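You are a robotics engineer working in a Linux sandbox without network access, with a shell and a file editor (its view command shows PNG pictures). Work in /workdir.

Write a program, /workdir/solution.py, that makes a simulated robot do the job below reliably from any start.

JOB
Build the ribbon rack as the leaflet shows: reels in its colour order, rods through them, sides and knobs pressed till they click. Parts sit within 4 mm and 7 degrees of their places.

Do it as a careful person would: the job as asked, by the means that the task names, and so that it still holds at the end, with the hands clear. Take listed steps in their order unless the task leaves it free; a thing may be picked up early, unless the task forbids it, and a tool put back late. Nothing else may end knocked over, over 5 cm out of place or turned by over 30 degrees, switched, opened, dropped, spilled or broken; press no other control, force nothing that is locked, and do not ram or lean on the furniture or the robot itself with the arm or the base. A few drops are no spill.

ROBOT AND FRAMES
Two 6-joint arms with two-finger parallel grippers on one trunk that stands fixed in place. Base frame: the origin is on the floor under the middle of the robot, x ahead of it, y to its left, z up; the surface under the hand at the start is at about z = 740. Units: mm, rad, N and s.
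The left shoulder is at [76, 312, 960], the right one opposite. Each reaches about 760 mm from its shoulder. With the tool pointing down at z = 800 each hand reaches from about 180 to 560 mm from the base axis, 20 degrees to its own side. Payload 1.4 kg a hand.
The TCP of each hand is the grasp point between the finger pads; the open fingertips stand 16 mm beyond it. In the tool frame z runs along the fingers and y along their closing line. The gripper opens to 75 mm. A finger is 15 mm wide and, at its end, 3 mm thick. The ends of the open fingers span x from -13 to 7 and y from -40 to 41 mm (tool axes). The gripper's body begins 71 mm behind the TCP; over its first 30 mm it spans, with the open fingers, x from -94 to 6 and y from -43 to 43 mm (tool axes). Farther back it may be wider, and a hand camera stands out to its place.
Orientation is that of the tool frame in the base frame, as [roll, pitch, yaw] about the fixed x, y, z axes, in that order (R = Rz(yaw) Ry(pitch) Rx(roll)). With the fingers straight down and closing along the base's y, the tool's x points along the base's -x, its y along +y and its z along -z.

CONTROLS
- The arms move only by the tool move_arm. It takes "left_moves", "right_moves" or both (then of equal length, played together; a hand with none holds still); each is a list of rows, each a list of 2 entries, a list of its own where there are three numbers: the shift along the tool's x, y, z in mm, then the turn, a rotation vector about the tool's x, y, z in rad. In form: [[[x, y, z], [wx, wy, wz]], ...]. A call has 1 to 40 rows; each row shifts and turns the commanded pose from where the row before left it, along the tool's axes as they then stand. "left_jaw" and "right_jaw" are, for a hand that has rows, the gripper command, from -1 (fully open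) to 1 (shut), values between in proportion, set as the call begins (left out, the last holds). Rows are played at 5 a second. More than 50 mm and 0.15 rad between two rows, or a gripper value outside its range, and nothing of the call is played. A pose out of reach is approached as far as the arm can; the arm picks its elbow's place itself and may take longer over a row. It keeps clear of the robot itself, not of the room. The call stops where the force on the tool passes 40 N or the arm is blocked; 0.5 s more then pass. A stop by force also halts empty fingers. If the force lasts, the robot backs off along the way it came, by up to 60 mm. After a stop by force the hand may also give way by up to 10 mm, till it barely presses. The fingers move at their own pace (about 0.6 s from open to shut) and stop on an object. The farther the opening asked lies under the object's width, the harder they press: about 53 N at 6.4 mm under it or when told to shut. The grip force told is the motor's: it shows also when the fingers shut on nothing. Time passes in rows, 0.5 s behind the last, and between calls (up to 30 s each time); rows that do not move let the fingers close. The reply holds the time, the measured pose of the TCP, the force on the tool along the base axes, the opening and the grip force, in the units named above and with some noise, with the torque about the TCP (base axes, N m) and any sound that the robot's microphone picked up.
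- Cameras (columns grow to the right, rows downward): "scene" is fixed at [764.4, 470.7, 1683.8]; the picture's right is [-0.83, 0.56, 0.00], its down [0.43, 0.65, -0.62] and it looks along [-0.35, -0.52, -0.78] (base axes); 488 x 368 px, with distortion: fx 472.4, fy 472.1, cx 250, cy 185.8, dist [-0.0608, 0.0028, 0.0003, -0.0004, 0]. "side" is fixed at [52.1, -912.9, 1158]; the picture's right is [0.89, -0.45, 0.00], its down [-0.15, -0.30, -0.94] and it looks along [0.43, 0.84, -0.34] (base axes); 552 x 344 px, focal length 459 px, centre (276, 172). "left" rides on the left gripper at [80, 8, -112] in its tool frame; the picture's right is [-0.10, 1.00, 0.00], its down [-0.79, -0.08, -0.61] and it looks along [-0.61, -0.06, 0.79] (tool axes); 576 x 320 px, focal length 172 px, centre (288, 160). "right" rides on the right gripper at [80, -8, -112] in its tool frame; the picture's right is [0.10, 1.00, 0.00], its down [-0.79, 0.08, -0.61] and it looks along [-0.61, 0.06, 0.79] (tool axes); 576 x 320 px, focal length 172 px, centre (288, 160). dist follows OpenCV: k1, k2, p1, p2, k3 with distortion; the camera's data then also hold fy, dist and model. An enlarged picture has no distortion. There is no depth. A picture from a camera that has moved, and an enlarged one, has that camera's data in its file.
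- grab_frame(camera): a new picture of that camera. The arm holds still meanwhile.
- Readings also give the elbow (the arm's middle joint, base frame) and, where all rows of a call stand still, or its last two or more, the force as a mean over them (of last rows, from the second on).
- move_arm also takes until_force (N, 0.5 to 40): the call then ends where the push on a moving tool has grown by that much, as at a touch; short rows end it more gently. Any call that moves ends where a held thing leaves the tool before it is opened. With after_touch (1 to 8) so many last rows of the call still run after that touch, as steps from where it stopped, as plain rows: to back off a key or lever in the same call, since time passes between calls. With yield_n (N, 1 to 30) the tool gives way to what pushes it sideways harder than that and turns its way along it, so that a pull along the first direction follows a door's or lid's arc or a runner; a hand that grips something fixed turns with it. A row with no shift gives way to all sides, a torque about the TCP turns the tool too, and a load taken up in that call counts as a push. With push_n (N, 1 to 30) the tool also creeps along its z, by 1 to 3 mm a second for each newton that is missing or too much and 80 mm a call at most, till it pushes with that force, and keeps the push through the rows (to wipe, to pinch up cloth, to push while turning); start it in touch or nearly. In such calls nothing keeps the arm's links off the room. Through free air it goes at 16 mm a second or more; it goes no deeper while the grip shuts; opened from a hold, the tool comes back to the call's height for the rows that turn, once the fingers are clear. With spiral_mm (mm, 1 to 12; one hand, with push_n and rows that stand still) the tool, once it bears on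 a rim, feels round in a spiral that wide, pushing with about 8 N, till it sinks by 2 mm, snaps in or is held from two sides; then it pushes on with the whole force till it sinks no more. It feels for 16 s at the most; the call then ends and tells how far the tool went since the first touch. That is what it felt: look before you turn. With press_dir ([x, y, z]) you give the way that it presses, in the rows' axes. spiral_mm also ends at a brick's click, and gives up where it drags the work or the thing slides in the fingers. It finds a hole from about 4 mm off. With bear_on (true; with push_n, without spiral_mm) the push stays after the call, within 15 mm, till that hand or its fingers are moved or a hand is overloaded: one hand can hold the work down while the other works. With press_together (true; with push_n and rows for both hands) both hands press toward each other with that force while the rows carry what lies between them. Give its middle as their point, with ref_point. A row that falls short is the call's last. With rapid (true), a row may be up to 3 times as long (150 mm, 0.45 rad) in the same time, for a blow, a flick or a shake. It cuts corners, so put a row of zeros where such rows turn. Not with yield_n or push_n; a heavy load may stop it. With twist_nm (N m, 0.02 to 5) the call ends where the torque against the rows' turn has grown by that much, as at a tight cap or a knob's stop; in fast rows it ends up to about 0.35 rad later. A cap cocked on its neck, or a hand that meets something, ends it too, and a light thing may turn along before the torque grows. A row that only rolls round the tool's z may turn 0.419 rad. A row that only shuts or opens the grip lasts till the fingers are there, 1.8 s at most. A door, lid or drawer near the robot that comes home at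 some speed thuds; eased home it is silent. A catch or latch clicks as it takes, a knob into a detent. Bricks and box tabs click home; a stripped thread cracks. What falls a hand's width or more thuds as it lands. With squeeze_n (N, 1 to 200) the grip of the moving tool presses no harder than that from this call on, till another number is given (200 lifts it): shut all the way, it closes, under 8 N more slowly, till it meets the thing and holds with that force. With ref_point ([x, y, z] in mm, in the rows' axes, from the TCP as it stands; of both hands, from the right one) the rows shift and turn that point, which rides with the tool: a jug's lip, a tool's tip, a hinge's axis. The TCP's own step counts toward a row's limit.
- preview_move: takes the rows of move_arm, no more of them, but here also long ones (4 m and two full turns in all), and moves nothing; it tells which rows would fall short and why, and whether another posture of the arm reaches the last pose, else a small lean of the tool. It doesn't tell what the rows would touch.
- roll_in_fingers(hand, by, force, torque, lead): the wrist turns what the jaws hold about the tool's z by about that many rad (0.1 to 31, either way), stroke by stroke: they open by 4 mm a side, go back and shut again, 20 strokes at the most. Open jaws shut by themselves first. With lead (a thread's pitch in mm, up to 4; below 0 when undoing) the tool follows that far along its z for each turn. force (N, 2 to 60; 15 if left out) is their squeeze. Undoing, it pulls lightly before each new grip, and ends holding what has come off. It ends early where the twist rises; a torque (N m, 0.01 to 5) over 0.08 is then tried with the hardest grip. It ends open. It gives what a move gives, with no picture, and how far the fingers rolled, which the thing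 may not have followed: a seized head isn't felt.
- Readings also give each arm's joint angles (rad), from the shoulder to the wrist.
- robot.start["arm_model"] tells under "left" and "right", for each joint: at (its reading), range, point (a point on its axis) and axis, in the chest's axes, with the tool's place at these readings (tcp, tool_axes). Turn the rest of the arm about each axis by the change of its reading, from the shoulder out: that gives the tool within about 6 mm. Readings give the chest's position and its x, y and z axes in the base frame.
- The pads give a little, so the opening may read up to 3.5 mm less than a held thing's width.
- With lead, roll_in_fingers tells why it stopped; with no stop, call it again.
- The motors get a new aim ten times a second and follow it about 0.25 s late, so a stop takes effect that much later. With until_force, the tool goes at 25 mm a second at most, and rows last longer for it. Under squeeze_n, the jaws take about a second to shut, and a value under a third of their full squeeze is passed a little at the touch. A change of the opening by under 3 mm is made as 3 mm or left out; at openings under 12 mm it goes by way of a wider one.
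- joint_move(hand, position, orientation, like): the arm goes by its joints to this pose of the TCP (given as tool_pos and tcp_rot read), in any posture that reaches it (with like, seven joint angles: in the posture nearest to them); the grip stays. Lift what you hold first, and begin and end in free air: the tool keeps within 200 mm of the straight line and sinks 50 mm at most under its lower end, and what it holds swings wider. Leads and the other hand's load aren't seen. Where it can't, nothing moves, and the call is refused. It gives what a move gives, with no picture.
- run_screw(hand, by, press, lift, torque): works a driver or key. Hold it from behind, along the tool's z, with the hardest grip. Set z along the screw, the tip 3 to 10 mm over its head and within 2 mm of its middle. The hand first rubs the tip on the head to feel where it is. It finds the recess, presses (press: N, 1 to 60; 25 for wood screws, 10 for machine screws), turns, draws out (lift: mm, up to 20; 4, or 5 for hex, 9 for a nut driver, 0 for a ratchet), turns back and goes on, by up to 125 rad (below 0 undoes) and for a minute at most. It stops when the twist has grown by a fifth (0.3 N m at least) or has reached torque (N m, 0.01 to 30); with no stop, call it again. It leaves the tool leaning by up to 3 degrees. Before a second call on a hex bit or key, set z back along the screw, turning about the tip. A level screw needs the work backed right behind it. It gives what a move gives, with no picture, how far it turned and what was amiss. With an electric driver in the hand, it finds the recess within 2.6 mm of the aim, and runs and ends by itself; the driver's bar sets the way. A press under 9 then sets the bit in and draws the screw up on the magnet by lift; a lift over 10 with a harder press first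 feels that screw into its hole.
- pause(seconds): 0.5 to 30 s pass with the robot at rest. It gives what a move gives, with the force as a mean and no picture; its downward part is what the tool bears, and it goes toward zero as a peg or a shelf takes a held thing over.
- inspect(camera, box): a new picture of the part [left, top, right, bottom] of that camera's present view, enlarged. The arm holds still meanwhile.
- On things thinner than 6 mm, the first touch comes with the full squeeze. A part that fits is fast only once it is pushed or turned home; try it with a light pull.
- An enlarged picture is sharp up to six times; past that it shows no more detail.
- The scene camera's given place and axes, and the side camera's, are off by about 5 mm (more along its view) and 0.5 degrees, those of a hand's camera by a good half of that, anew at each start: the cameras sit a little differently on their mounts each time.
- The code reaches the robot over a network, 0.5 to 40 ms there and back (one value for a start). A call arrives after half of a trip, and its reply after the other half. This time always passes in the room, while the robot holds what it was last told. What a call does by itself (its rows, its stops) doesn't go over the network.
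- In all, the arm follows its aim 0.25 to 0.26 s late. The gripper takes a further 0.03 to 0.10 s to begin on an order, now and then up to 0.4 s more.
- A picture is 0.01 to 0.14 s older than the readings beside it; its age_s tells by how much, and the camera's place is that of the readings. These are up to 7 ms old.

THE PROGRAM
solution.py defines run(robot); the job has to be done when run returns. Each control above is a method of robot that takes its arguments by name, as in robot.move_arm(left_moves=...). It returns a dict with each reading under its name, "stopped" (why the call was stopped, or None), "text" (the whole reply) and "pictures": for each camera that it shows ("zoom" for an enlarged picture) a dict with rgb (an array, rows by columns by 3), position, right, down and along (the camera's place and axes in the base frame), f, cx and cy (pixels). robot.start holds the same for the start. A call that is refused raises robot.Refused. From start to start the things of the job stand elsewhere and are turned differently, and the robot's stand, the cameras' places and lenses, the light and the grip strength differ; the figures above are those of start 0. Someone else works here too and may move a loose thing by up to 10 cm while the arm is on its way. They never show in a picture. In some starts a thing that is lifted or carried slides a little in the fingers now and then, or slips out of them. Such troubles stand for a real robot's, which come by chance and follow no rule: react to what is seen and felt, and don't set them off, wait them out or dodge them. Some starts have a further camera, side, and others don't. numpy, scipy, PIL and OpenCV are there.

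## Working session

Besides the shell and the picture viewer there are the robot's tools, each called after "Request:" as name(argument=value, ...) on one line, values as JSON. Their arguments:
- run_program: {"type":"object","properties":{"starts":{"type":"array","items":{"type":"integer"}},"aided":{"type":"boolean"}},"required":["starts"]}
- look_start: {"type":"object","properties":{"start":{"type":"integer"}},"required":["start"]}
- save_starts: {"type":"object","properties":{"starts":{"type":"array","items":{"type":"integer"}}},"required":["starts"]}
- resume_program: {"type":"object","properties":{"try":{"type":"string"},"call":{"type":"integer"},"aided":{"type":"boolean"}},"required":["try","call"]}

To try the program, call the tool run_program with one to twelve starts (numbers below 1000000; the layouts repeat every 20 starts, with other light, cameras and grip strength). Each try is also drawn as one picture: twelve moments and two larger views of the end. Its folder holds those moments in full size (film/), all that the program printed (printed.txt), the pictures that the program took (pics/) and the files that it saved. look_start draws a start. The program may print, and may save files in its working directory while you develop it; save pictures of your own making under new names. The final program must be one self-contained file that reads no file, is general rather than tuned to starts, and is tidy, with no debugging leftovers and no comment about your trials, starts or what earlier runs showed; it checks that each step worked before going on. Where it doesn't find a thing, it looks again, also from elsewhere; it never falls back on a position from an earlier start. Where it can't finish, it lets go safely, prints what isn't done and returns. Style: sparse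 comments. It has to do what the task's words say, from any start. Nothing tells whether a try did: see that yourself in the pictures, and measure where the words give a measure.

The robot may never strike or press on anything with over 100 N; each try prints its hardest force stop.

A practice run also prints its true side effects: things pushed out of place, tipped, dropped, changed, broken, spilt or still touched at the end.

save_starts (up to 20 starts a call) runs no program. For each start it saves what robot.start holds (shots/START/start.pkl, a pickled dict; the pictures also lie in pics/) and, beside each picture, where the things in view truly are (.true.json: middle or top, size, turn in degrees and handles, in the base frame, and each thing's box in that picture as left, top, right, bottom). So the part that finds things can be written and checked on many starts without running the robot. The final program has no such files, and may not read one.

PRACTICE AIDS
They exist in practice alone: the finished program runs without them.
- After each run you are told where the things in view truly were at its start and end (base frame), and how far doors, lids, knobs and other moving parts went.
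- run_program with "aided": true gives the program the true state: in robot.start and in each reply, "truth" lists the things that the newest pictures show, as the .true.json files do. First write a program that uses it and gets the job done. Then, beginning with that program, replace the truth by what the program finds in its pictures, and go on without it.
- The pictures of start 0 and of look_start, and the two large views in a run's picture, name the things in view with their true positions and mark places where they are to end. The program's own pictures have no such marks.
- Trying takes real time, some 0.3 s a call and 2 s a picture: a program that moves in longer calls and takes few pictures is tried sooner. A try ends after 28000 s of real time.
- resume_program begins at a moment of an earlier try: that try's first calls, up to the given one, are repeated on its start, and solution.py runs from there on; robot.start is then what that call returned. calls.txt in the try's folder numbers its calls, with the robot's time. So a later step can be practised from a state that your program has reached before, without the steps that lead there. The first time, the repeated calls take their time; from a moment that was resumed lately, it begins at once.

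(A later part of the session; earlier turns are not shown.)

```bash
cd /workdir && cat src/f_arm.py src/e_chain.py
```

```text
class Snag(Exception):
    """A step did not work out."""


class Arm:
    """One arm: where its tool truly is, and how to get it to a place in spite of friction, play and sag.

    The true pose differs from the read one by a model (joint zeros, play, flex, a shift, the tool's seat and
    a local rest) that a Kalman filter learns from the hand camera.
    """

    ZERO, PLAY, FLEX, SHIFT, SEAT, REST = (slice(a, b) for a, b in ((0, 6), (6, 12), (12, 18), (18, 21), (21, 27), (27, 33)))
    DOUBT = np.r_[[0.06] * 6, 0.003, 0.001, 0.001, [0.003] * 3, 0, 0.003, 0.004, [0.015] * 3, [18] * 3,
                  [1.5] * 3, [0.008] * 3, [1.0] * 3, [0.005] * 3]
    STIFFNESS = np.array([80, 80, 80, 10, 10, 10]) * 1e3

    def __init__(self, name, reply, kit):
        self.name, self.kit = name, kit
        self.chain = Chain(reply["arm_model"][name], inv(kit) @ pose(reply["chest position"], np.transpose(reply["chest axes"])))
        self.x, self.P = np.zeros(33), np.diag(self.DOUBT ** 2)
        self.x[self.PLAY] = 0.003, 0.001, 0.001, 0.004, 0.004, 0.004
        self.drag = np.array([[-9, -31, -23, -26, -20, -18], [8, 26, 10, 28, 20, 18]]) / 1000
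        self.slack, self.heading, self.run, self.q = np.zeros(6), np.zeros(6), np.zeros(6), self.chain.at
        self.read(reply)
        self.aim, self.slack = self.q.copy(), np.zeros(6)
        self.mount = inv(self.read_pose) @ inv(kit) @ camera_pose(reply["pictures"][name])
        self.fingers = [Body("finger", finger_solids(g), pose()) for g in (-1, 1)]
        self.palm = Body("palm", palm_solids() + camera_solids(self.mount[1, 3]), pose())
        lengths = np.linalg.norm(np.diff(self.chain.point[1:4], axis=0), axis=1)
        self.links = [Body("link", [cylinder(2, (-35, n + 35), 42, PLASTIC, edges=False)], pose()) for n in (*lengths, 74)]
        self.load, self.grip, self.width = None, None, 0

    def read(self, reply):
        told = {key: np.array(reply[f"{self.name}_{key}"], float) for key in ("tool_pos", "tcp_rot", "joint angles", "wrist_force")}
        self.read_pose = inv(self.kit) @ pose(told["tool_pos"], Rotation.from_euler("xyz", told["tcp_rot"]).as_matrix())
        self.force, self.opening = told["wrist_force"] @ self.kit[:3, :3], float(reply[self.name + "_opening"])
        q = told["joint angles"][self.chain.used]
        T, J, _ = self.chain.forward(q)
        weight = np.r_[[100.0] * 3, [1e6] * 3]
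        q = q + np.linalg.solve((J.T * weight) @ J + 5e6 * np.eye(6), (J.T * weight) @ gap(T, self.read_pose))
        self.moved, self.q = q - self.q, q
        self.slack = np.clip(self.slack + self.moved / self.play, -1, 1)
        keep = np.exp(-np.abs(self.moved).sum() / 1.2)
        self.x[self.REST] *= keep
        self.P[self.REST] *= keep
        self.P[:, self.REST] *= keep
        self.P[self.REST, self.REST] += np.diag(self.DOUBT[self.REST] ** 2) * (1.01 - keep ** 2)

    @property
    def play(self):
        return np.maximum(self.x[self.PLAY], 0.0008)

    @property
    def posture(self):
        return self.q - self.play * self.slack

    @property
    def tool(self):
        return self.forward(self.posture)[0]

    def forward(self, posture):
        T, J, points = self.chain.forward(posture + self.x[self.ZERO] + self.x[self.FLEX] * self.chain.weight(posture))
        T = nudged(T @ nudged(np.eye(4), self.x[self.SEAT]), self.x[self.REST] + np.r_[self.x[self.SHIFT], 0, 0, 0])
        return T, J, points + self.x[self.SHIFT]

    def inverse(self, T, near=None):
        """Postures that truly put the tool at T, and how far they stay from the joints' ends (below 0: out of reach)."""
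        T = nudged(T, -self.x[self.REST] - np.r_[self.x[self.SHIFT], 0, 0, 0]) @ inv(nudged(np.eye(4), self.x[self.SEAT]))
        u, reached = self.chain.inverse(T, near)
        q = u - self.x[self.ZERO]
        for _ in range(2):
            q = u - self.x[self.ZERO] - self.x[self.FLEX] * self.chain.weight(q)
        room = np.minimum(q - self.chain.range[:, 0] - (0, 0, 0.4, 0, 0, 0), self.chain.range[:, 1] - q).min(-1)
        return q, np.where(reached, room - 0.06, -1)

    def hand(self, tool=None, opening=None):
        """The hand's bodies, placed at that pose."""
        self.palm.T = self.tool if tool is None else tool
        for g, finger in zip((-0.5, 0.5), self.fingers):
            finger.T = self.palm.T @ pose(EY * g * (self.opening if opening is None else opening))
        return self.fingers + [self.palm]

    def limb(self, posture=None):
        """The links' bodies, placed at that posture."""
        tool, _, points = self.forward(self.posture if posture is None else posture)
        joints = [*points[1:4], apply(tool, (-45, 0, -166))]
        for link, a, b in zip(self.links, joints, joints[1:]):
            link.T = pose(a, swing(EZ, b - a))
        return self.links

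    def slopes(self):
        T, J, _ = self.forward(self.posture)
        return np.hstack([J, -J * self.slack, J * self.chain.weight(self.q), np.eye(6, 3), np.kron(np.eye(2), T[:3, :3]), np.eye(6)])

    def doubt(self):
        """Covariance of the camera's pose."""
        H = lever(self.tool[:3, :3] @ self.mount[:3, 3]) @ self.slopes()
        return H @ self.P @ H.T

    def learn(self, eye, covariance):
        """Take in where the camera was seen to be."""
        A = lever(-eye[:3, :3] @ self.mount[:3, :3].T @ self.mount[:3, 3])
        noise = A @ covariance @ A.T + np.diag([0.1] * 3 + [0.001] * 3) ** 2
        before = self.x.copy()
        for _ in range(3):
            H = self.slopes()
            gain = self.P @ H.T @ np.linalg.inv(H @ self.P @ H.T + noise)
            self.x = before + gain @ (gap(self.tool, eye @ inv(self.mount)) + H @ (self.x - before))
        self.P = self.P - gain @ H @ self.P
        self.P = (self.P + self.P.T) / 2

    def aims(self, path):
        """Joint commands that lead each joint by its friction and play along a path of postures."""
        out, at, aim, self.run = [], self.posture, self.aim, np.zeros(6)
        for step in path:
            way = np.sign(step - at) * (np.abs(step - at) > 3e-4)
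            aim = np.where(way == 0, aim, step + self.play * way + np.where(way > 0, self.drag[1], self.drag[0]))
            self.run = np.where(way == 0, self.run, self.run * (way == self.heading) + np.abs(step - at))
            at, self.heading = np.where(way == 0, at, step), np.where(way == 0, self.heading, way)
            out.append(aim)
        return np.clip(out, *(self.chain.range + (0.004, -0.004)).T)

    def note_drag(self):
        """Learn how far each joint trails its command, from those that have just made a run."""
        change = (self.aim - self.q - np.where(self.heading > 0, self.drag[1], self.drag[0])) * (self.run > 0.007)
        self.drag += np.clip(change, -0.02, 0.02) * np.where(self.heading > 0, [[0.15], [0.6]], [[0.6], [0.15]])
        self.slack, self.run = np.where(self.run > 0.007, self.heading, self.slack), np.zeros(6)

    def note_touch(self):
        """A push on the hand bends the arm in ways that the readings miss."""
        self.P[self.REST, self.REST] += np.diag(self.DOUBT[self.REST] ** 2) * 0.5

    def braces(self, way, point, forces):
        """Joint commands under which the hand, where it stands, pushes that way at that point with these forces."""
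        T, J, _ = self.forward(self.posture)
        strain = np.outer(forces, np.r_[way, np.cross(point - T[:3, 3], way)] @ J / self.STIFFNESS)
        friction = np.diff(self.drag, axis=0) / 2
        return self.q + self.drag.mean(0) + strain + friction * np.tanh(strain / friction)

    def rows(self, aims):
        T = self.chain.forward(np.vstack([self.aim, aims]))[0]
        steps = inv(T[:-1]) @ T[1:]
        return np.stack([steps[:, :3, 3], rotvec(steps[:, :3, :3])], 1)
class Chain:
    """An arm's kinematics, for one posture or a stack of them."""

    def __init__(self, model, chest):
        self.used = [i for i, a in enumerate(model["axis"]) if norm(a) > 0.5]
        self.at, self.range = (np.array(model[k], float)[self.used] for k in ("at", "range"))
        self.axis = unit(np.array(model["axis"], float)[self.used] @ chest[:3, :3].T)
        self.point = apply(chest, np.array(model["point"], float)[self.used])
        self.cross = np.cross(np.eye(3), self.axis[:, None])
        R = Rotation.from_matrix(np.array(model["tool_axes"], float).T).as_matrix()
        self.tool = chest @ pose(model["tcp"], R)

    def forward(self, q):
        """The tool's pose, its Jacobian and the joints' places."""
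        a = (q - self.at)[..., None, None]
        turns = np.eye(3) + np.sin(a) * self.cross + (1 - np.cos(a)) * (self.cross @ self.cross)
        R, p = np.eye(3), np.zeros(3)
        axes, points = np.zeros((2,) + q.shape + (3,))
        for i in range(6):
            axes[..., i, :], points[..., i, :] = R @ self.axis[i], R @ self.point[i] + p
            R = R @ turns[..., i, :, :]
            p = points[..., i, :] - R @ self.point[i]
        T = pose(p, R) @ self.tool
        J = np.concatenate([np.cross(axes, T[..., None, :3, 3] - points), axes], -1)
        return T, J.swapaxes(-1, -2), points

    def bent(self, T):
        """A half-bent posture that faces T."""
        a, b = self.point[3] - self.point[0], T[..., :3, 3] - self.point[0]
        bearing = np.arctan2(a[0] * b[..., 1] - a[1] * b[..., 0], a[0] * b[..., 0] + a[1] * b[..., 1])
        q = np.zeros(bearing.shape + (6,)) + (0, 0.7, 1.5, 0.6, np.pi / 2, 0)
        q[..., 0] = self.at[0] + bearing * self.axis[0, 2]
        return q

    def inverse(self, T, q=None):
        """Joint angles for T, from the posture q on, and whether they reach it."""
        q = self.bent(T) if q is None else np.broadcast_to(q, T.shape[:-2] + (6,))
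        scale = np.array([1, 1, 1, 250, 250, 250.0])
        for _ in range(25):
            now, J, _ = self.forward(q)
            e, Jt = gap(now, T) * scale, J.swapaxes(-1, -2) * scale
            miss = np.linalg.norm(e, axis=-1)
            if miss.max() < 0.02:
                break
            damping = (1 + 20 * miss)[..., None, None] * np.eye(6)
            step = np.linalg.solve(Jt @ Jt.swapaxes(-1, -2) + damping, Jt @ e[..., None])[..., 0]
            q = np.clip(q + step / np.maximum(1, np.abs(step).max(-1, keepdims=True) / 0.6), *self.range.T)
        return q, miss < 0.5

    def weight(self, q):
        """Roughly the torque of the arm's own weight on each joint."""
        T, J, points = self.forward(q)
        hand = T[..., :3, 3] - 130 * T[..., :3, 2] - 44 * T[..., :3, 0]
        torque = np.zeros(q.shape)
        for last, mass, at in ((2, 1.4, points[..., 1:3, :].mean(-2)), (3, 1.0, points[..., 2:4, :].mean(-2)),
                               (4, 0.5, points[..., 3, :]), (6, 1.0, hand)):
            torque[..., :last] -= 0.0098 * mass * np.cross(J[..., 3:, :].swapaxes(-1, -2), at[..., None, :] - points)[..., :last, 2]
        return torque
```

```bash
cd /workdir && cat src/a_math.py src/b_shapes.py src/c_kit.py src/c_kit2.py
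```

```text
import contextlib
import copy
import itertools
from collections import Counter, namedtuple

import cv2
import numpy as np
from scipy.spatial import ConvexHull
from scipy.spatial.transform import Rotation

EX, EY, EZ = np.eye(3)
RANDOM = np.random.default_rng(0)


def rot(v):
    v = np.asarray(v, float)
    return cv2.Rodrigues(v)[0] if v.ndim == 1 else Rotation.from_rotvec(v.reshape(-1, 3)).as_matrix().reshape(v.shape + (3,))


def rotvec(R):
    return Rotation.from_matrix(R).as_rotvec()


def unit(v):
    v = np.asarray(v, float)
    return v / (np.linalg.norm(v, axis=-1, keepdims=True) + 1e-12)


def norm(v):
    return float(np.linalg.norm(v))


def pose(p=(0, 0, 0), R=np.eye(3)):
    T = np.zeros(np.broadcast_shapes(np.shape(p)[:-1], np.shape(R)[:-2]) + (4, 4))
    T[..., :3, :3], T[..., :3, 3], T[..., 3, 3] = R, p, 1
    return T


def turn(axis, degrees):
    return pose(R=rot(np.multiply.outer(np.radians(degrees), axis)))


def inv(T):
    return np.linalg.inv(T)


def apply(T, X):
    return np.asarray(X, float) @ T[:3, :3].T + T[:3, 3]


def nudged(T, d):
    """T shifted by d[:3] and turned about its own origin by d[3:], both in the outer frame."""
    d = np.asarray(d, float)
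    return pose(T[..., :3, 3] + d[..., :3], rot(d[..., 3:]) @ T[..., :3, :3] if d.shape[-1] > 3 else T[..., :3, :3])


def gap(A, B):
    """The nudge that takes A to B."""
    return np.concatenate([B[..., :3, 3] - A[..., :3, 3], rotvec(B[..., :3, :3] @ A[..., :3, :3].swapaxes(-1, -2))], -1)


def lever(offset):
    """Turns a nudge about one point into the same nudge about the point `offset` farther."""
    A = np.eye(6)
    A[:3, 3:] = np.cross(offset, np.eye(3))
    return A


def swing(a, b):
    """The least rotation that takes direction a to direction b."""
    c = np.cross(unit(a), unit(b))
    return rot(unit(c) * np.arctan2(norm(c), unit(a) @ unit(b)))


def lattice(*axes):
    return np.stack(np.meshgrid(*axes, indexing="ij"), -1).reshape(-1, len(axes))
class Solid:
    """A convex piece: a box, a cylinder along one axis, or the hull of some points."""

    def __init__(self, lo, hi, colour, axis=None, points=None, edges=True):
        self.lo, self.hi = np.array(lo, float), np.array(hi, float)
        self.mid, self.half = (self.lo + self.hi) / 2, (self.hi - self.lo) / 2
        self.colour, self.axis, self.edges = np.array(colour, float), axis, edges
        self.reach = norm(self.half)
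        corners = np.array(list(itertools.product((-1, 1), repeat=3))) * self.half + self.mid
        if axis is not None:
            ring = self._ring(np.arange(24) * np.pi / 12)
            tip = np.eye(3)[axis]
            self.normals = np.vstack([tip, -tip, ring])
            self.offsets = self.normals @ self.mid + np.linalg.norm(self.normals * self.half, axis=1)
            self.points = np.vstack([self.mid + (ring[::2] + s * tip) * self.half for s in (-1, 1)])
            return
        self.points = corners if points is None else np.array(points, float)
        planes = np.unique(ConvexHull(self.points).equations.round(6), axis=0)
        self.normals, self.offsets = planes[:, :3], -planes[:, 3]
        on = np.abs(self.points @ self.normals.T - self.offsets) < 1e-3
        self.lines = [(self.points[i], self.points[j]) for i, j in itertools.combinations(range(len(on)), 2)
                      if (on[i] & on[j]).sum() >= 2]

    def _ring(self, a):
        ring = np.zeros((len(a), 3))
        ring[:, (self.axis + 1) % 3], ring[:, (self.axis + 2) % 3] = np.cos(a), np.sin(a)
        return ring

    def outline(self, eye, step):
        """Points and tangents along the edges, with a cylinder's limbs as seen from eye."""
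        out, lines = [], []
        if self.axis is None:
            lines = self.lines
        else:
            tip, r = np.eye(3)[self.axis], self.half[(self.axis + 1) % 3]
            n = max(12, int(2 * np.pi * r / step))
            a = (np.arange(n) + 0.5) * 2 * np.pi / n
            for s in (-1, 1):
                out.append((self.mid + (self._ring(a) + s * tip) * self.half, self._ring(a + np.pi / 2)))
            e = eye - self.mid
            u, v = e[(self.axis + 1) % 3], e[(self.axis + 2) % 3]
            if np.hypot(u, v) > r:
                limbs = self._ring(np.arctan2(v, u) + np.array([-1, 1]) * np.arccos(r / np.hypot(u, v)))
                lines = [(self.mid + (w - tip) * self.half, self.mid + (w + tip) * self.half) for w in limbs]
        for a, b in lines:
            length = norm(b - a)
            if length > 0.6 * step:
                n = max(1, int(length / step))
                out.append((a + np.outer((np.arange(n) + 0.5) / n, b - a), np.tile((b - a) / length, (n, 1))))
        if not out:
            return np.zeros((0, 3)), np.zeros((0, 3))
        return np.vstack([o[0] for o in out]), np.vstack([o[1] for o in out])

    def skin(self):
        """Points along the edges, for telling what comes near what."""
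        if self.reach > 400:
            return np.zeros((0, 3))
        return np.vstack([self.outline(self.mid + 1e3 * w, 2 + self.reach / 10)[0] for w in
                          ([EZ] if self.axis is None else np.delete(np.eye(3), self.axis, 0))])

    def distance(self, X):
        return (X @ self.normals.T - self.offsets).max(-1)


def box(x, y, z, colour, **kw):
    return Solid(*zip(sorted(x), sorted(y), sorted(z)), colour, **kw)


def cylinder(axis, span, radius, colour, at=(0, 0, 0), **kw):
    lo, hi = np.array(at, float) - radius, np.array(at, float) + radius
    lo[axis], hi[axis] = sorted(span)
    return Solid(lo, hi, colour, axis=axis, **kw)


def hull(points, colour, **kw):
    return Solid(np.min(points, 0), np.max(points, 0), colour, points=points, **kw)


class Body:
    def __init__(self, name, solids, T, kind=None):
        self.name, self.solids, self.T, self.kind = name, solids, T, kind or name
        self.lo, self.hi = np.array([s.lo for s in solids]), np.array([s.hi for s in solids])
        self.skin = np.vstack([s.skin() for s in solids])
        self.middle = (self.lo.min(0) + self.hi.max(0)) / 2
        self.reach = norm(self.hi.max(0) - self.middle)

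    @property
    def at(self):
        return self.T[:3, 3]

    @property
    def centre(self):
        return apply(self.T, self.middle)

    def surface(self, count=130):
        """Points spread evenly over the surface, measured from the middle, with their normals and colours."""
        X = RANDOM.uniform(self.lo.min(0) - 1, self.hi.max(0) + 1, (20000, 3))
        depths = [X @ s.normals.T - s.offsets for s in self.solids]
        outside = np.array([d.max(1) for d in depths])
        rows = np.flatnonzero(np.abs(outside.min(0)) < 0.5)[:count]
        owners = outside.argmin(0)[rows]
        normals = [self.solids[k].normals[depths[k][i].argmax()] for i, k in zip(rows, owners)]
        return X[rows] - self.middle, np.array(normals), np.array([self.solids[k].colour for k in owners])

    def distance(self, X, limit):
        """Roughly the least distance of the points from the body, if it is under the limit."""
        X = (X - self.at) @ self.T[:3, :3]
        if len(X):
            for i in np.flatnonzero(((X.min(0) < self.hi + limit) & (X.max(0) > self.lo - limit)).all(1)):
                limit = min(limit, self.solids[i].distance(X).min())
        return limit


def clearance(these, those, limit=20):
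    for a in these:
        skin = apply(a.T, a.skin)
        for b in those:
            if norm(a.centre - b.centre) < a.reach + b.reach + limit:
                limit = b.distance(skin, limit)
                limit = a.distance(apply(b.T, b.skin), limit)
    return limit
# The kit's drawing. Its frame lies on the mat, under the middle of the rack; the label faces -x.
MAT, TABLE, BLOCK = (118, 129, 128), (187, 163, 112), (143, 126, 92)
WALNUT, OAK, WHITE, BORE = (109, 84, 65), (181, 134, 81), (210, 206, 198), (95, 92, 88)
SHADOW, PLASTIC = (45, 30, 20), (38, 38, 38)
RIBBON = dict(red=(198, 65, 58), orange=(199, 117, 48), yellow=(218, 193, 59), green=(73, 135, 69),
              teal=(65, 166, 147), blue=(64, 100, 164), purple=(113, 76, 140), pink=(190, 122, 128))
MAT_X, MAT_Y, GRID = (-115, 185), (-430, 430), 20
DECK, ROW, PITCH, SIDE_Y, AXLE, SIDE_TOP = 18.0, 45.0, 26.45, 61.1, 45.2, 89.6
HEAD_Y, KNOB_Y, RAIL_Z = 67.0, -77.0, 95.4
CRADLES = dict(red=(115, -165), blue=(115, -235), purple=(-45, -165), green=(-45, -235),
               teal=(115, 165), yellow=(115, 235), orange=(-45, 165), pink=(-45, 235))
STORE_X = 35


def mat_solids():
    s = [box(MAT_X, MAT_Y, (-10, 0), MAT), box((-3000, 3000), (-3000, 3000), (-40, -10), TABLE, edges=False)]
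    for x, y in CRADLES.values():
        s += [box((x + k * 16.7, x + k * 24.7), (y - 10.7, y + 10.7), (0, 7.1), BLOCK) for k in (-1, 1)]
    for g in (-1, 1):
        s.append(box((131, 159), (g * 36, g * 44), (0, 7.7), BLOCK))
        for k in (-1, 1):
            s.append(box((STORE_X + k * 9, STORE_X + k * 14), (g * 190, g * 210), (0, 3.7), BLOCK))
            s.append(box((STORE_X - 35, STORE_X + 35), (g * 375 + k * 6.6, g * 375 + k * 11.6), (0, 11.7), BLOCK))
            s += [box((x - 4, x + 4), (g * 305 + k * 5.7, g * 305 + k * 10.5), (0, 18.8), BLOCK) for x in (-15, 85)]
    return s


def base_solids():
    s = [box((-91.7, 84.7), (-84.7, 84.7), (0, DECK - 0.1), WALNUT),
         box((-89, -73.7), (-40, 40), (DECK - 1, DECK + 0.2), (235, 232, 220))]
    for g in (-1, 1):
        x = g * ROW
        s.append(box((-40.6, 40.6), (g * 54.8, g * 67.4), (DECK - 1, DECK + 0.05), SHADOW))
        s += [box((x + k * 19.8, x + k * 24.9), (-54.3, 54.3), (DECK, DECK + 7.9), WALNUT) for k in (-1, 1)]
        s += [box((x - 19.8, x + 19.8), (k * PITCH - 1.5, k * PITCH + 1.5), (DECK, DECK + 7.9), WALNUT) for k in range(-2, 3)]
    return s


def reel_solids(colour):
    return [cylinder(1, (-10.7, -9.5), 27, WHITE), cylinder(1, (9.5, 10.7), 27, WHITE),
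            cylinder(1, (-9.5, 9.5), 26.6, colour), cylinder(1, (-10.75, 10.75), 23, colour),
            cylinder(1, (-10.8, 10.8), 10.5, WHITE), cylinder(1, (-10.85, 10.85), 7.8, BORE)]


def side_solids():
    """Origin at the middle of the shoulder that comes to lie on the deck."""
    top = SIDE_TOP - DECK
    holes = [cylinder(1, (-5.9, 5.9), 5.7, (90, 60, 32), at=(g * ROW, 0, AXLE - DECK)) for g in (-1, 1)]
    return [box((-71.7, 71.7), (-5.85, 5.85), (0, top - 0.2), OAK), box((-40, 40), (-5.85, 5.85), (-12.3, 0), OAK),
            cylinder(2, (top - 0.2, top + 10.4), 4, OAK)] + holes


def rod_solids():
    """Origin under the head; the tip points along -y."""
    return [cylinder(1, (2, 14), 10.95, OAK), cylinder(1, (0, 16), 9, OAK), cylinder(1, (-144, 0), 4.95, OAK),
            cylinder(1, (-148, -144), 3.3, OAK, edges=False)]


def knob_solids():
    """The hole opens toward +y."""
    return [cylinder(1, (-8, 9.9), 10.9, WALNUT), cylinder(1, (-10, -8), 9, WALNUT), cylinder(1, (9, 9.95), 5.1, SHADOW)]


def rail_solids():
    holes = [cylinder(2, (-5.8, 5.8), 4.65, SHADOW, at=(0, g * SIDE_Y, 0)) for g in (-1, 1)]
    return [box((-10.75, 10.75), (-75.7, 75.7), (-5.75, 5.75), WALNUT)] + holes


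def kit_bodies():
    """Every part where the kit stores it."""
    bodies = [Body("mat", mat_solids(), pose()), Body("base", base_solids(), pose()),
              Body("rail", rail_solids(), pose((145, 0, 14)))]
    bodies += [Body(c + " reel", reel_solids(RIBBON[c]), pose((x, y, 27)), "reel") for c, (x, y) in CRADLES.items()]
    for word, g in (("left", 1), ("right", -1)):
        bodies += [Body(word + " side", side_solids(), pose((STORE_X, g * 375, 12.5)), "side"),
                   Body(word + " rod", rod_solids(), pose((STORE_X - 66, g * 305, 19), rot(EZ * np.pi / 2)), "rod"),
                   Body(word + " knob", knob_solids(), pose((STORE_X, g * 200, 10.8)), "knob")]
    return {b.name: b for b in bodies}
def finger_solids(sign):
    """One finger in the tool's axes, its pad at y = 0."""
    def piece(*levels, **kw):
        return hull([(x, sign * y, z) for z, back, outer in levels for x in (back, 6.5) for y in (0, outer)], PLASTIC, **kw)
    fin = [(x, sign * y, z) for x, z, outer in ((-50, -30, 8), (-50, -57, 20), (-94, -45, 12), (-94, -57, 14)) for y in (0, outer)]
    return [piece((16, -5, 2.2), (-12, -30, 7.3)), piece((-12, -30, 7.3), (-30, -52, 14), (-52, -52, 23.5)),
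            piece((-52, -52, 23.5), (-76, -48, 23.5), edges=False), hull(fin, PLASTIC, edges=False)]


def palm_solids():
    return [box((-94, 7), (-43, 43), (-92, -64), PLASTIC, edges=False),
            cylinder(2, (-200, -92), 32, PLASTIC, at=(-44, 0, 0), edges=False)]


def camera_solids(y):
    cube = lattice((-14, 14), (-14, 14), (-26, 2)) @ rot(-0.66 * EY).T + (80, y, -112)
    stick = [(x, y + dy, z + dz) for x, z in ((-14, -150), (85, -130)) for dy in (-8, 8) for dz in (-9, 9)]
    return [hull(cube, PLASTIC, edges=False), hull(stick, PLASTIC, edges=False)]
```

```bash
cd /workdir && cat src/g_cell.py src/h_plan.py
```

```text
MAT_HEIGHT, WIDEST = 750, 75
DOWN = turn(EY, 180)
STEADY = spread((1, 1, 0.02), (0.0003, 0.0003, 0.012))


def ease(n):
    return (1 - np.cos(np.pi * np.arange(1, n + 1) / n)) / 2


class Cell:
    """The robot and what it knows of the kit, all in the kit's frame."""

    def __init__(self, robot):
        self.robot, self.parts, self.clicks = robot, kit_bodies(), 0
        self.built, self.lost, self.moved, self.suspects = [], [], set(), set()
        self.base = self.parts["base"]
        self.kit, eye = self.find_kit()
        self.scene = Eye(eye)
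        self.arms = [Arm(name, robot.start, self.kit) for name in ("left", "right")]
        easel = [(x, y, z) for x, z in ((200, -10), (340, 250), (480, 250), (480, -10)) for y in (-350, 350)]
        self.trunk = Body("trunk", [box((-150, 180), (-450, 450), (790, 885), PLASTIC, edges=False)], inv(self.kit))
        self.keep_out = [self.trunk, Body("leaflet", [hull(easel, WHITE, edges=False)], pose()),
                         Body("column", [box((-150, 60), (-60, 60), (885, 1500), PLASTIC, edges=False)], inv(self.kit))]

    def find_kit(self):
        picture = self.robot.start["pictures"]["scene"]
        for _ in range(3):
            kit, eye, score = find_kit(picture, list(self.parts.values()), MAT_HEIGHT)
            if score > 0.45:
                return kit, eye
            picture = self.robot.grab_frame(camera="scene")["pictures"]["scene"]
        raise Snag("the kit is not in sight")

    def other(self, arm):
        return self.arms[arm is self.arms[0]]

    def call(self, control, **settings):
        try:
            reply = getattr(self.robot, control)(**settings)
        except self.robot.Refused as refusal:
            raise Snag(f"{control} was refused: {refusal}")
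        self.clicks += any(word in line for line in reply["text"].splitlines() if "heard" in line for word in ("snap", "click"))
        for arm in self.arms:
            arm.read(reply)
            if arm.load:
                arm.load.T = arm.tool @ arm.grip
        return reply

    # Seeing

    def picture(self, camera, eye, at=None, zoom=1):
        if zoom == 1:
            return View(self.robot.grab_frame(camera=camera)["pictures"][camera], eye)
        whole = View(self.robot.start["pictures"][camera], eye)
        half = np.rint(whole.size / zoom / 2)
        middle = np.rint(np.clip(whole.project(at)[0], half, whole.size - half))
        box = [int(v) for v in np.r_[middle - half, middle + half]]
        return View(self.robot.inspect(camera=camera, box=box)["pictures"]["zoom"], eye)

    def scenery(self):
        return list(self.parts.values()) + [b for arm in self.arms for b in arm.hand() + arm.limb()[:2]]

    def view_from(self, arm, at=None, zoom=1):
        """A picture from the hand with the camera's true place, if that can be found from the things that it shows."""
        eye = Eye(arm.tool @ arm.mount)
        view, bodies = self.picture(arm.name, eye, at, zoom), self.scenery()
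        riding = arm.hand() + ([arm.load] if arm.load else [])
        anchors = [b for b in self.parts.values() if all(b is not a.load for a in self.arms)]
        doubt = np.sqrt(np.diag(arm.doubt()))
        for wide in (2 * doubt[3:].max() + doubt[:3].max() / 150, 0.15):
            if wide * view.f > 6:
                locate(view, bodies, anchors, min(wide, 0.16), riding)
            sets, _ = fit([view], bodies, anchors, {eye: spread(5, 0.03)}, WIDE, dict.fromkeys(riding, eye))
            if agreement(sets) > 0.4:
                return view
        if arm.load:
            arm.load.T = arm.tool @ arm.grip

    def look(self, arm, loose=(), at=None, zoom=1, both=False):
        """Learn from the hand's camera, or from both, where the hands and the `loose` bodies (body -> information) are.

        Returns how well the pictures bear out each of these bodies.
        """
        loose, views, other = dict(loose), {arm: self.view_from(arm, at, zoom) or self.view_from(arm)}, self.other(arm)
        if not views[arm]:
            raise Snag(f"the {arm.name} hand does not know its way")
        if both and (view := self.view_from(other, at, np.clip(norm(apply(other.tool, other.mount[:3, 3]) - at) / 100, 1, 6))):
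            views[other] = view
        riding = {b: self.base for b in self.built}
        for a, view in views.items():
            riding.update(dict.fromkeys(a.fingers + [a.palm] + ([a.load] if a.load else []), view.eye))
        wanted = [self.parts["mat"], self.base, *(b for b in self.built if b.kind == "side"), *loose]
        bodies = list(self.parts.values()) + [b for a in self.arms for b in a.fingers + [a.palm] + a.links[:2]]
        free = {**{v.eye: spread(3, 0.02) for v in views.values()}, self.base: STEADY, **loose}
        sets, C = fit(list(views.values()), bodies, wanted, free, WIDE, riding)
        for a, view in views.items():
            if a.load:
                a.grip = a.mount @ inv(view.eye.T) @ a.load.T
            a.learn(view.eye.T, C[view.eye])
            if a.load:
                a.load.T = a.tool @ a.grip
        return {body: agreement(sets, [body], 0.6) for body in [self.base, *loose]}

    def seat_camera(self, arm):
        """Find how the camera truly sits on the hand, from the fingers that it sees."""
        information = spread(4, 0.003)
        backdrop = Body("backdrop", [box((-5e3, 5e3), (-5e3, 5e3), (300, 400), (190, 190, 190), edges=False)], pose())
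        for opening in (30, WIDEST):
            self.jaws(arm, opening)
            eye = Eye(arm.mount)
            view = self.picture(arm.name, eye, (0, 0, -10), 2)
            sets, C = fit([view], arm.hand(pose()) + [backdrop], arm.fingers, {eye: information}, ((20, (12, 8)),) + WIDE)
            if agreement(sets) > 0.3:
                arm.mount, information = eye.T, np.linalg.inv(C[eye] + np.diag([0.3] * 3 + [0.002] * 3) ** 2)

    # Moving

    def play(self, aims, free=True, **settings):
        """Play joint commands (arm -> rows of angles), in as many rows and calls as the robot needs."""
        strides = [(np.linalg.norm(arm.rows(a), axis=2) / (46, 0.14)).max(1) for arm, a in aims.items()]
        cuts = np.max(strides, 0).astype(int) + 1
        aims = {arm: np.vstack([np.linspace(p, q, n + 1)[1:] for p, q, n in zip(np.vstack([arm.aim, a]), a, cuts)])
                for arm, a in aims.items()}
        for i in range(0, cuts.sum(), 40):
            reply = self.call("move_arm", **{arm.name + "_moves": arm.rows(a[i:i + 40]).tolist() for arm, a in aims.items()}, **settings)
            for arm, a in aims.items():
                arm.aim = a[i:i + 40][-1]
            if reply["stopped"] or "out of reach" in reply["text"]:
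                short = max(np.abs(arm.aim - arm.q).max() for arm in aims)
                for arm in aims:
                    self.relax(arm)
                if reply["stopped"] or short > 0.1:
                    raise Snag("a move was cut short: " + str(reply["stopped"] or "out of reach"))
        for arm in aims:
            arm.note_drag() if free else arm.note_touch()
        return reply

    def relax(self, arm):
        """Tell the arm to be where it is, which also makes its command known again."""
        T = self.kit @ arm.chain.forward(arm.q)[0]
        arm.aim = arm.q.copy()
        self.call("joint_move", hand=arm.name, position=T[:3, 3].tolist(),
                  orientation=Rotation.from_matrix(T[:3, :3]).as_euler("xyz").tolist(),
                  like=np.insert(arm.q, 2, 0).tolist())

    def jaws(self, arm, opening, squeeze=200, rows=3):
        self.play({arm: np.array([arm.aim] * rows)}, False, squeeze_n=squeeze,
                  **{arm.name + "_jaw": float(np.clip(1 - 2 * opening / WIDEST, -1, 1))})

    def line(self, arm, stops, pace):
        """Postures that lead the tool straight from stop to stop, at `pace` mm a row."""
        poses = []
        for a, b in zip([arm.tool, *stops], stops):
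            d = gap(a, b)
            poses.append(nudged(a, ease(int(max(norm(d[:3]), 120 * norm(d[3:])) * 1.4 / pace) + 2)[:, None] * d))
        path, room = arm.inverse(np.concatenate(poses), arm.posture)
        if room.min() < -0.3:
            raise Snag(f"the {arm.name} hand cannot get there")
        return path

    def glide(self, arm, *stops, pace=12, free=True):
        self.play({arm: arm.aims(self.line(arm, stops, pace))}, free)

    def steer(self, arm, goal, point, slack):
        """Glide to the goal, and aim beyond it along the axes in which a point of the tool ends more than `slack` off."""
        beyond = np.zeros(3)
        for _ in range(4):
            self.glide(arm, nudged(goal, beyond), pace=3, free=False)
            miss = apply(goal, point) - apply(arm.tool, point)
            if (np.abs(miss) < slack).all():
                return True
            beyond = np.clip(beyond + 0.7 * miss * (np.abs(miss) > slack), -7, 7)
        return False

    def run_up(self, arm, goal, back):
        """Back off and come in again: joints with friction make no small steps, but they end a run well."""
        (end, start), room = arm.inverse(np.array([goal, nudged(goal, back)]), arm.posture)
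        if room.min() < -0.3:
            raise Snag(f"the {arm.name} hand cannot get there")
        lead, miss = start - end, end - arm.posture
        idle = np.abs(lead) < 0.008
        right = idle & (np.abs(miss) < (0.0008, 0.001, 0.001, 0.002, 0.002, 0.004))
        way = np.where(arm.heading == 0, np.sign(miss), arm.heading)
        share = np.array([1, 1, 0.8, 0.6, 0.4, 0.2, 0])[:, None]
        path = end + np.where(idle, -0.012 * way * np.maximum(share - 0.3, 0) / 0.7, lead * share)
        self.play({arm: arm.aims(np.where(right, arm.posture, path))})

    def settle(self, arm, goal, back, tolerance, point=(0, 0, 0), tries=6):
        """Bring a point of the tool to its place within the tolerance, which is tighter across `back` than along it."""
        for _ in range(tries):
            miss = apply(goal, point) - apply(arm.tool, point)
            along = miss @ unit(back)
            if max(norm(miss - along * unit(back)), abs(along) / 2.5, 50 * norm(gap(arm.tool, goal)[3:])) < tolerance:
                return True
            self.run_up(arm, goal, back)
        return False

    def press(self, pushes, forces=(8, 14, 19, 23, 27, 30)):
        """Push ever harder (arm -> direction and point) till there is a click, then ease off; a stop eases off too."""
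        steps = {arm: arm.braces(*push, forces) for arm, push in pushes.items()}
        with contextlib.suppress(Snag):
            for i in range(len(forces)):
                if not self.clicks:
                    self.play({arm: np.linspace(arm.aim, steps[arm][i], 4)[1:] for arm in pushes}, False)
            for _ in range(2):
                self.play({arm: np.linspace(arm.aim, arm.q, 3)[1:] for arm in pushes}, False)
        return self.clicks > 0

    def fixtures(self, but):
        return [b for b in self.parts.values() if b is not but and b not in self.lost] + self.keep_out

    def obstacles(self, arm):
        return self.fixtures(arm.load) + self.other(arm).hand() + self.other(arm).limb()

    def room_at(self, arm, posture, obstacles, opening=None, limit=20):
        """The gap between the arm with its load and all else."""
        tool = arm.forward(posture)[0]
        moving = arm.hand(tool, opening) + arm.limb(posture)[1:]
        if arm.load:
            arm.load.T = tool @ arm.grip
            moving.append(arm.load)
        least = clearance(moving, obstacles, limit)
        if arm.load:
            arm.load.T = arm.tool @ arm.grip
        return least

    def raised(self, arm, posture, height):
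        tool = arm.forward(posture)[0]
        if tool[2, 3] >= height:
            return posture
        inward = unit((arm.chain.point[0] - tool[:3, 3]) * (1, 1, 0))
        up = nudged(tool, (height - tool[2, 3]) * EZ + np.outer((0, 20, 40, 80, -20, -50), inward))
        postures, room = arm.inverse(up, posture)
        return postures[(room > 0).argmax()]

    def travel(self, arm, end):
        """Go to a posture by the lowest way that keeps clear of everything."""
        obstacles = self.obstacles(arm)
        margin = 9 + 1.5 * np.sqrt(np.diag(arm.doubt())[:3].max())
        ends = [self.room_at(arm, p, obstacles, limit=margin) for p in (arm.posture, end)]
        best = None
        for height in (0, 100, 125, 150, 180, 220, 270):
            stops = [arm.posture, self.raised(arm, arm.posture, height), self.raised(arm, end, height), end]
            path = []
            for a, b in zip(stops, stops[1:]):
                reach = np.abs((b - a) * (500, 500, 400, 300, 300, 250)).max()
                path += list(a + ease(int(reach / 25) + 2)[:, None] * (b - a)) if reach > 1 else []
            if not path:
                return
            points = arm.forward(np.array([arm.posture] + path))[0][:, :3, 3]
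            needs = np.minimum(margin, np.min([e - 1.5 + 0.1 * np.linalg.norm(points[1:] - p, axis=1)
                                               for e, p in zip(ends, points[[0, -1]])], 0))
            lack = max(need - self.room_at(arm, p, obstacles, limit=margin) for p, need in zip(path, needs))
            if best is None or lack < best[0] - 1:
                best = lack, path
            if lack <= 0:
                break
        if best[0] > margin - 3:
            raise Snag(f"the {arm.name} arm has no clear way")
        self.play({arm: arm.aims(best[1])})

    def park(self, arm):
        """Take the arm out of the way, with its camera on the rack."""
        out = 1 if arm.name == "left" else -1
        spot = apply(inv(self.kit), (270, out * 420, 990))
        pitch, roll, yaw = lattice(range(10, 41, 10), range(0, 41, 10), range(0, 61, 15)).T
        tools = pose(spot, self.kit[:3, :3].T) @ turn(EY, -pitch) @ turn(EX, -out * roll) @ turn(EZ, -out * yaw) @ DOWN
        sight = unit((inv(tools @ arm.mount) @ np.r_[self.base.at + 60 * EZ, 1])[:, :3])
        postures, room = arm.inverse(tools)
        aside = np.maximum(np.abs(sight[:, 0]) - 0.5, 0) + np.maximum(sight[:, 1] + 0.15, 0)
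        posture = postures[np.argmin(1000 * (aside + np.maximum(0.1 - room, 0)) + np.hypot(pitch, roll) + yaw / 3)]
        if np.abs(posture - arm.posture).max() > 0.3:
            self.travel(arm, posture)

def grasps(width, spots, yaws, axis, tilts, pad):
    """Widths and tool poses in a part's frame: over each spot, turned and tilted, with that spot at `pad` in the tool's axes."""
    return [(width, pose(s) @ turn(axis, t) @ turn(EZ, yaw) @ DOWN @ pose(-np.array(pad))) for s in spots for yaw in yaws for t in tilts]


class Kind:
    """How parts of one kind are taken.

    `core` spans the point, line or plane that comes to lie midway between the pads, `turns` are the rotations under
    which such a part stays the same, and `rough` grasps only serve to move it.
    """

    def __init__(self, squeeze, care, core, turns, fine, rough):
        self.squeeze, self.care, self.core = squeeze, care, core
        self.turns, self.fine, self.round = np.array(turns), len(fine), len(turns) > 4
        self.widths, self.holds = (np.array(a) for a in zip(*fine, *rough))


SPINS, HALVES, MIDDLE = turn(EY, np.arange(0, 360, 10)), turn(EZ, [0, 180]), [(0, 0, 0)]
KINDS = dict(
    reel=Kind(20, 2, 0, [s @ h for s in SPINS for h in HALVES], grasps(54, MIDDLE, [90], EX, range(-49, 50, 7), (-2, 0, 2)),
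              grasps(54, MIDDLE, [90], EX, (-56, -41, 41, 56), (0, 0, 12))
              + grasps(21.4, [(0, 0, 12)], [0], EX, [0], (-2, 0, 2))),
    side=Kind(200, 1.5, EX + EZ, HALVES, grasps(11.7, [(0, 0, 54)], [0], EY, range(-40, 41, 8), (-2, 0, 0)),
              grasps(8, [(0, 0, 81.2)], [90], EX, (-45, -54), (3.5, 0, 13.2))),
    rail=Kind(200, 1.2, EY, [h @ f for h in HALVES for f in turn(EY, [0, 180])],
              grasps(21.5, MIDDLE, [90], EX, range(-36, 37, 12), (-2, 0, 7)) + grasps(21.5, MIDDLE, [90], EX, range(-36, 37, 12), (-1, 0, 12)),
              [(w, turn(EY, roll) @ g) for roll in (-28, -14, 0, 14, 28)
               for w, g in grasps(21.5, np.outer((-45, 0, 45), EY), [90], EX, (-24, 0, 24), (0, 0, 13))]),
    rod=Kind(200, 0.8, EY, SPINS, grasps(21.8, [(0, 8.6, 0)], [-90], EX, [-45], (0, 0, 14)),
             grasps(21.8, [(0, 8, 0)], [-90, 90], EX, [-25, 0, 25], (0, 0, 12))),
    knob=Kind(200, 0.8, EY, SPINS, grasps(21.8, [(0, -3, 0)], [90], EX, [45], (0, 0, 14)),
              grasps(21.8, MIDDLE, [-90, 90], EX, [-54, -36, -15, 15, 36, 54], (0, 0, 14))))
Carry = namedtuple("Carry", "cost arm width tool rest", defaults=(np.inf, None, None, None, None))
SPARE = 12


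def upright(part, T):
    """The same pose of a round part, spun so that its own z points up."""
    if not KINDS[part.kind].round:
        return T
    return T @ turn(EY, np.degrees(np.arctan2(T[2, 0], T[2, 2])))


def lifted(T):
    return nudged(T, np.outer((0, 25, 60), EZ))


def let_down(part, T):
    """The way down to a rest. A flat rail that is held askew is let go as a finger meets the mat."""
    return lifted(nudged(T, 10 * (part.kind == "rail") * EZ))


class Holds:
    """The ways in which one arm can hold a part at the first of the poses `stops` and take it through the others."""

    def __init__(self, arm, part, stops, obstacles, spare=SPARE, fine=False):
        kind, held = KINDS[part.kind], arm.load is part
        self.arm, self.obstacles, self.spare, self.way = arm, obstacles, spare, np.array(stops) @ inv(stops[0])
        self.widths, holds = ([arm.width], inv(arm.grip)[None]) if held else (kind.widths, kind.holds)
        self.leeway = 1.5 * held
        self.tools = upright(part, stops[0]) @ kind.turns @ holds[:, None]
        tilt = np.arccos(np.clip(-self.tools[..., 2, 2], -1, 1))
        level = np.abs(self.tools[..., 2, 1])
        self.cost = np.where(tilt < 1.05 + 0.15 * held, (tilt / 0.6) ** 2 + (level / 0.4) ** 2, np.inf)
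        self.cost[kind.fine:] += np.inf if fine else 1
        self.postures = np.zeros(self.cost.shape + (len(stops), 6))
        for i, offset in enumerate(self.way):
            live = np.isfinite(self.cost)
            if live.any():
                q, room = arm.inverse(offset @ self.tools[live], self.postures[live, i - 1] if i else None)
                strain = (np.maximum(1.15 - q[:, 2], 0) / 0.3) ** 2 + (np.maximum(0.2 - room, 0) / 0.15) ** 2
                self.cost[live] += np.where(room > -0.08 * held, strain / len(stops), np.inf)
                self.postures[live, i] = q
        self.checked = {}

    def room(self, hold, k):
        arm, width = self.arm, self.widths[hold]
        least = clearance(arm.hand(self.tools[hold, k], width)[:2], self.obstacles, 7.5) + 0.5
        for offset, posture in zip(self.way, self.postures[hold, k]):
            if least > 0:
                *fingers, palm = arm.hand(offset @ self.tools[hold, k], min(width + self.spare, WIDEST))
                least = clearance(fingers, self.obstacles, least)
                least = clearance([palm] + arm.limb(posture)[1:], self.obstacles, least + 7) - 7
        return least + self.leeway

    def best(self, hold):
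        """Cost and tool pose of the best clear way to use this grasp."""
        if hold not in self.checked:
            found = np.inf, None
            for k in np.argsort(self.cost[hold]):
                if self.cost[hold, k] >= found[0]:
                    break
                room = self.room(hold, k)
                if room > 1.5:
                    found = min(found, (self.cost[hold, k] + 4 / room, self.tools[hold, k]), key=lambda f: f[0])
            self.checked[hold] = found
        return self.checked[hold]


def best_carry(sources, goals):
    """Of the arms' holds at two places, the cheapest pair with one arm and one grasp."""
    bounds = [(a.cost[j].min() + b.cost[j].min(), j, a, b) for a in sources for b in goals if a.arm is b.arm for j in range(len(a.cost))]
    best = Carry()
    for bound, j, a, b in sorted(bounds, key=lambda x: x[0]):
        if bound >= best.cost:
            break
        if np.isfinite(b.best(j)[0]) and a.best(j)[0] + b.best(j)[0] < best.cost:
            best = Carry(a.best(j)[0] + b.best(j)[0], a.arm, a.widths[j], a.best(j)[1])
    return best


def rests(cell, part, coming=()):
    """Free places where a part may wait to be taken anew, the handiest first."""
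    mat = cell.parts["mat"]
    others, blocks = [b for b in cell.parts.values() if b not in (part, mat)] + list(coming), Body("blocks", mat.solids[2:], mat.T)
    if part.kind == "reel":
        poses = pose([(x, y, 27) for x, y in CRADLES.values()])
    else:
        lying = dict(rod=pose((0, 50, 10.7)) @ turn(EX, 2.3), knob=pose(10.9 * EZ), rail=pose(5.8 * EZ), side=pose(12.3 * EZ))[part.kind]
        spots = lattice((-90, -45, 0, 35, 70, 115, 150), np.arange(-345, 346, 38.3), [0])
        poses = (pose(spots)[:, None] @ turn(EZ, np.arange(0, 360 if KINDS[part.kind].round else 180, 45)) @ lying).reshape(-1, 4, 4)
    remote = np.linalg.norm((apply(cell.kit, (poses @ np.r_[part.middle, 1])[:, :3])[:, :2] - (400, 0)) * (1, 0.7), axis=1)
    for T in poses[np.argsort(remote)]:
        trial = copy.copy(part)
        trial.T = T
        if (ground(apply(T, part.skin) * (1.03, 1, 1)) == 0).all() and clearance([trial], others, 16) >= 16:
            if part.kind == "reel" or clearance([trial], [blocks], 5) >= 5:
                yield T


def plan_carry(cell, part, stops, arms, coming=()):
    """The next carry: straight to the poses `stops`, or first to a rest. The bodies `coming` will be there by then."""
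    now = cell.fixtures(part)
    later = now + list(coming)
    goals = [Holds(arm, part, stops, later, 8, True) for arm in arms]
    sources = [Holds(arm, part, cell.way_out(part), now) for arm in cell.arms]
    finishers = [goal.arm for goal in goals if np.isfinite(goal.cost.min())]
    options = [best_carry([Holds(arm, part, cell.way_out(part), later) for arm in arms] if coming else sources, goals)]

    def add_rests(onward):
        for T in itertools.islice(rests(cell, part, coming), 250):
            second = onward([Holds(arm, part, lifted(T), later) for arm in finishers]).cost
            if second + 3 < options[0].cost:
                first = best_carry(sources, [Holds(arm, part, let_down(part, T), now) for arm in cell.arms])
                if first.arm:
                    options.append(first._replace(cost=max(first.cost, second) + 0.2 * min(first.cost, second) + 3, rest=T))
            if len(options) > 7:
                break

    if options[0].cost > min(goal.cost.min() for goal in goals) + 8:
        add_rests(lambda there: best_carry(there, goals))
    if not options[-1].arm:
        add_rests(lambda there: best_carry(there, there))
    if not options[-1].arm:
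        raise Snag(f"there is no way to take the {part.name}")
    return min(options, key=lambda o: o.cost)
```

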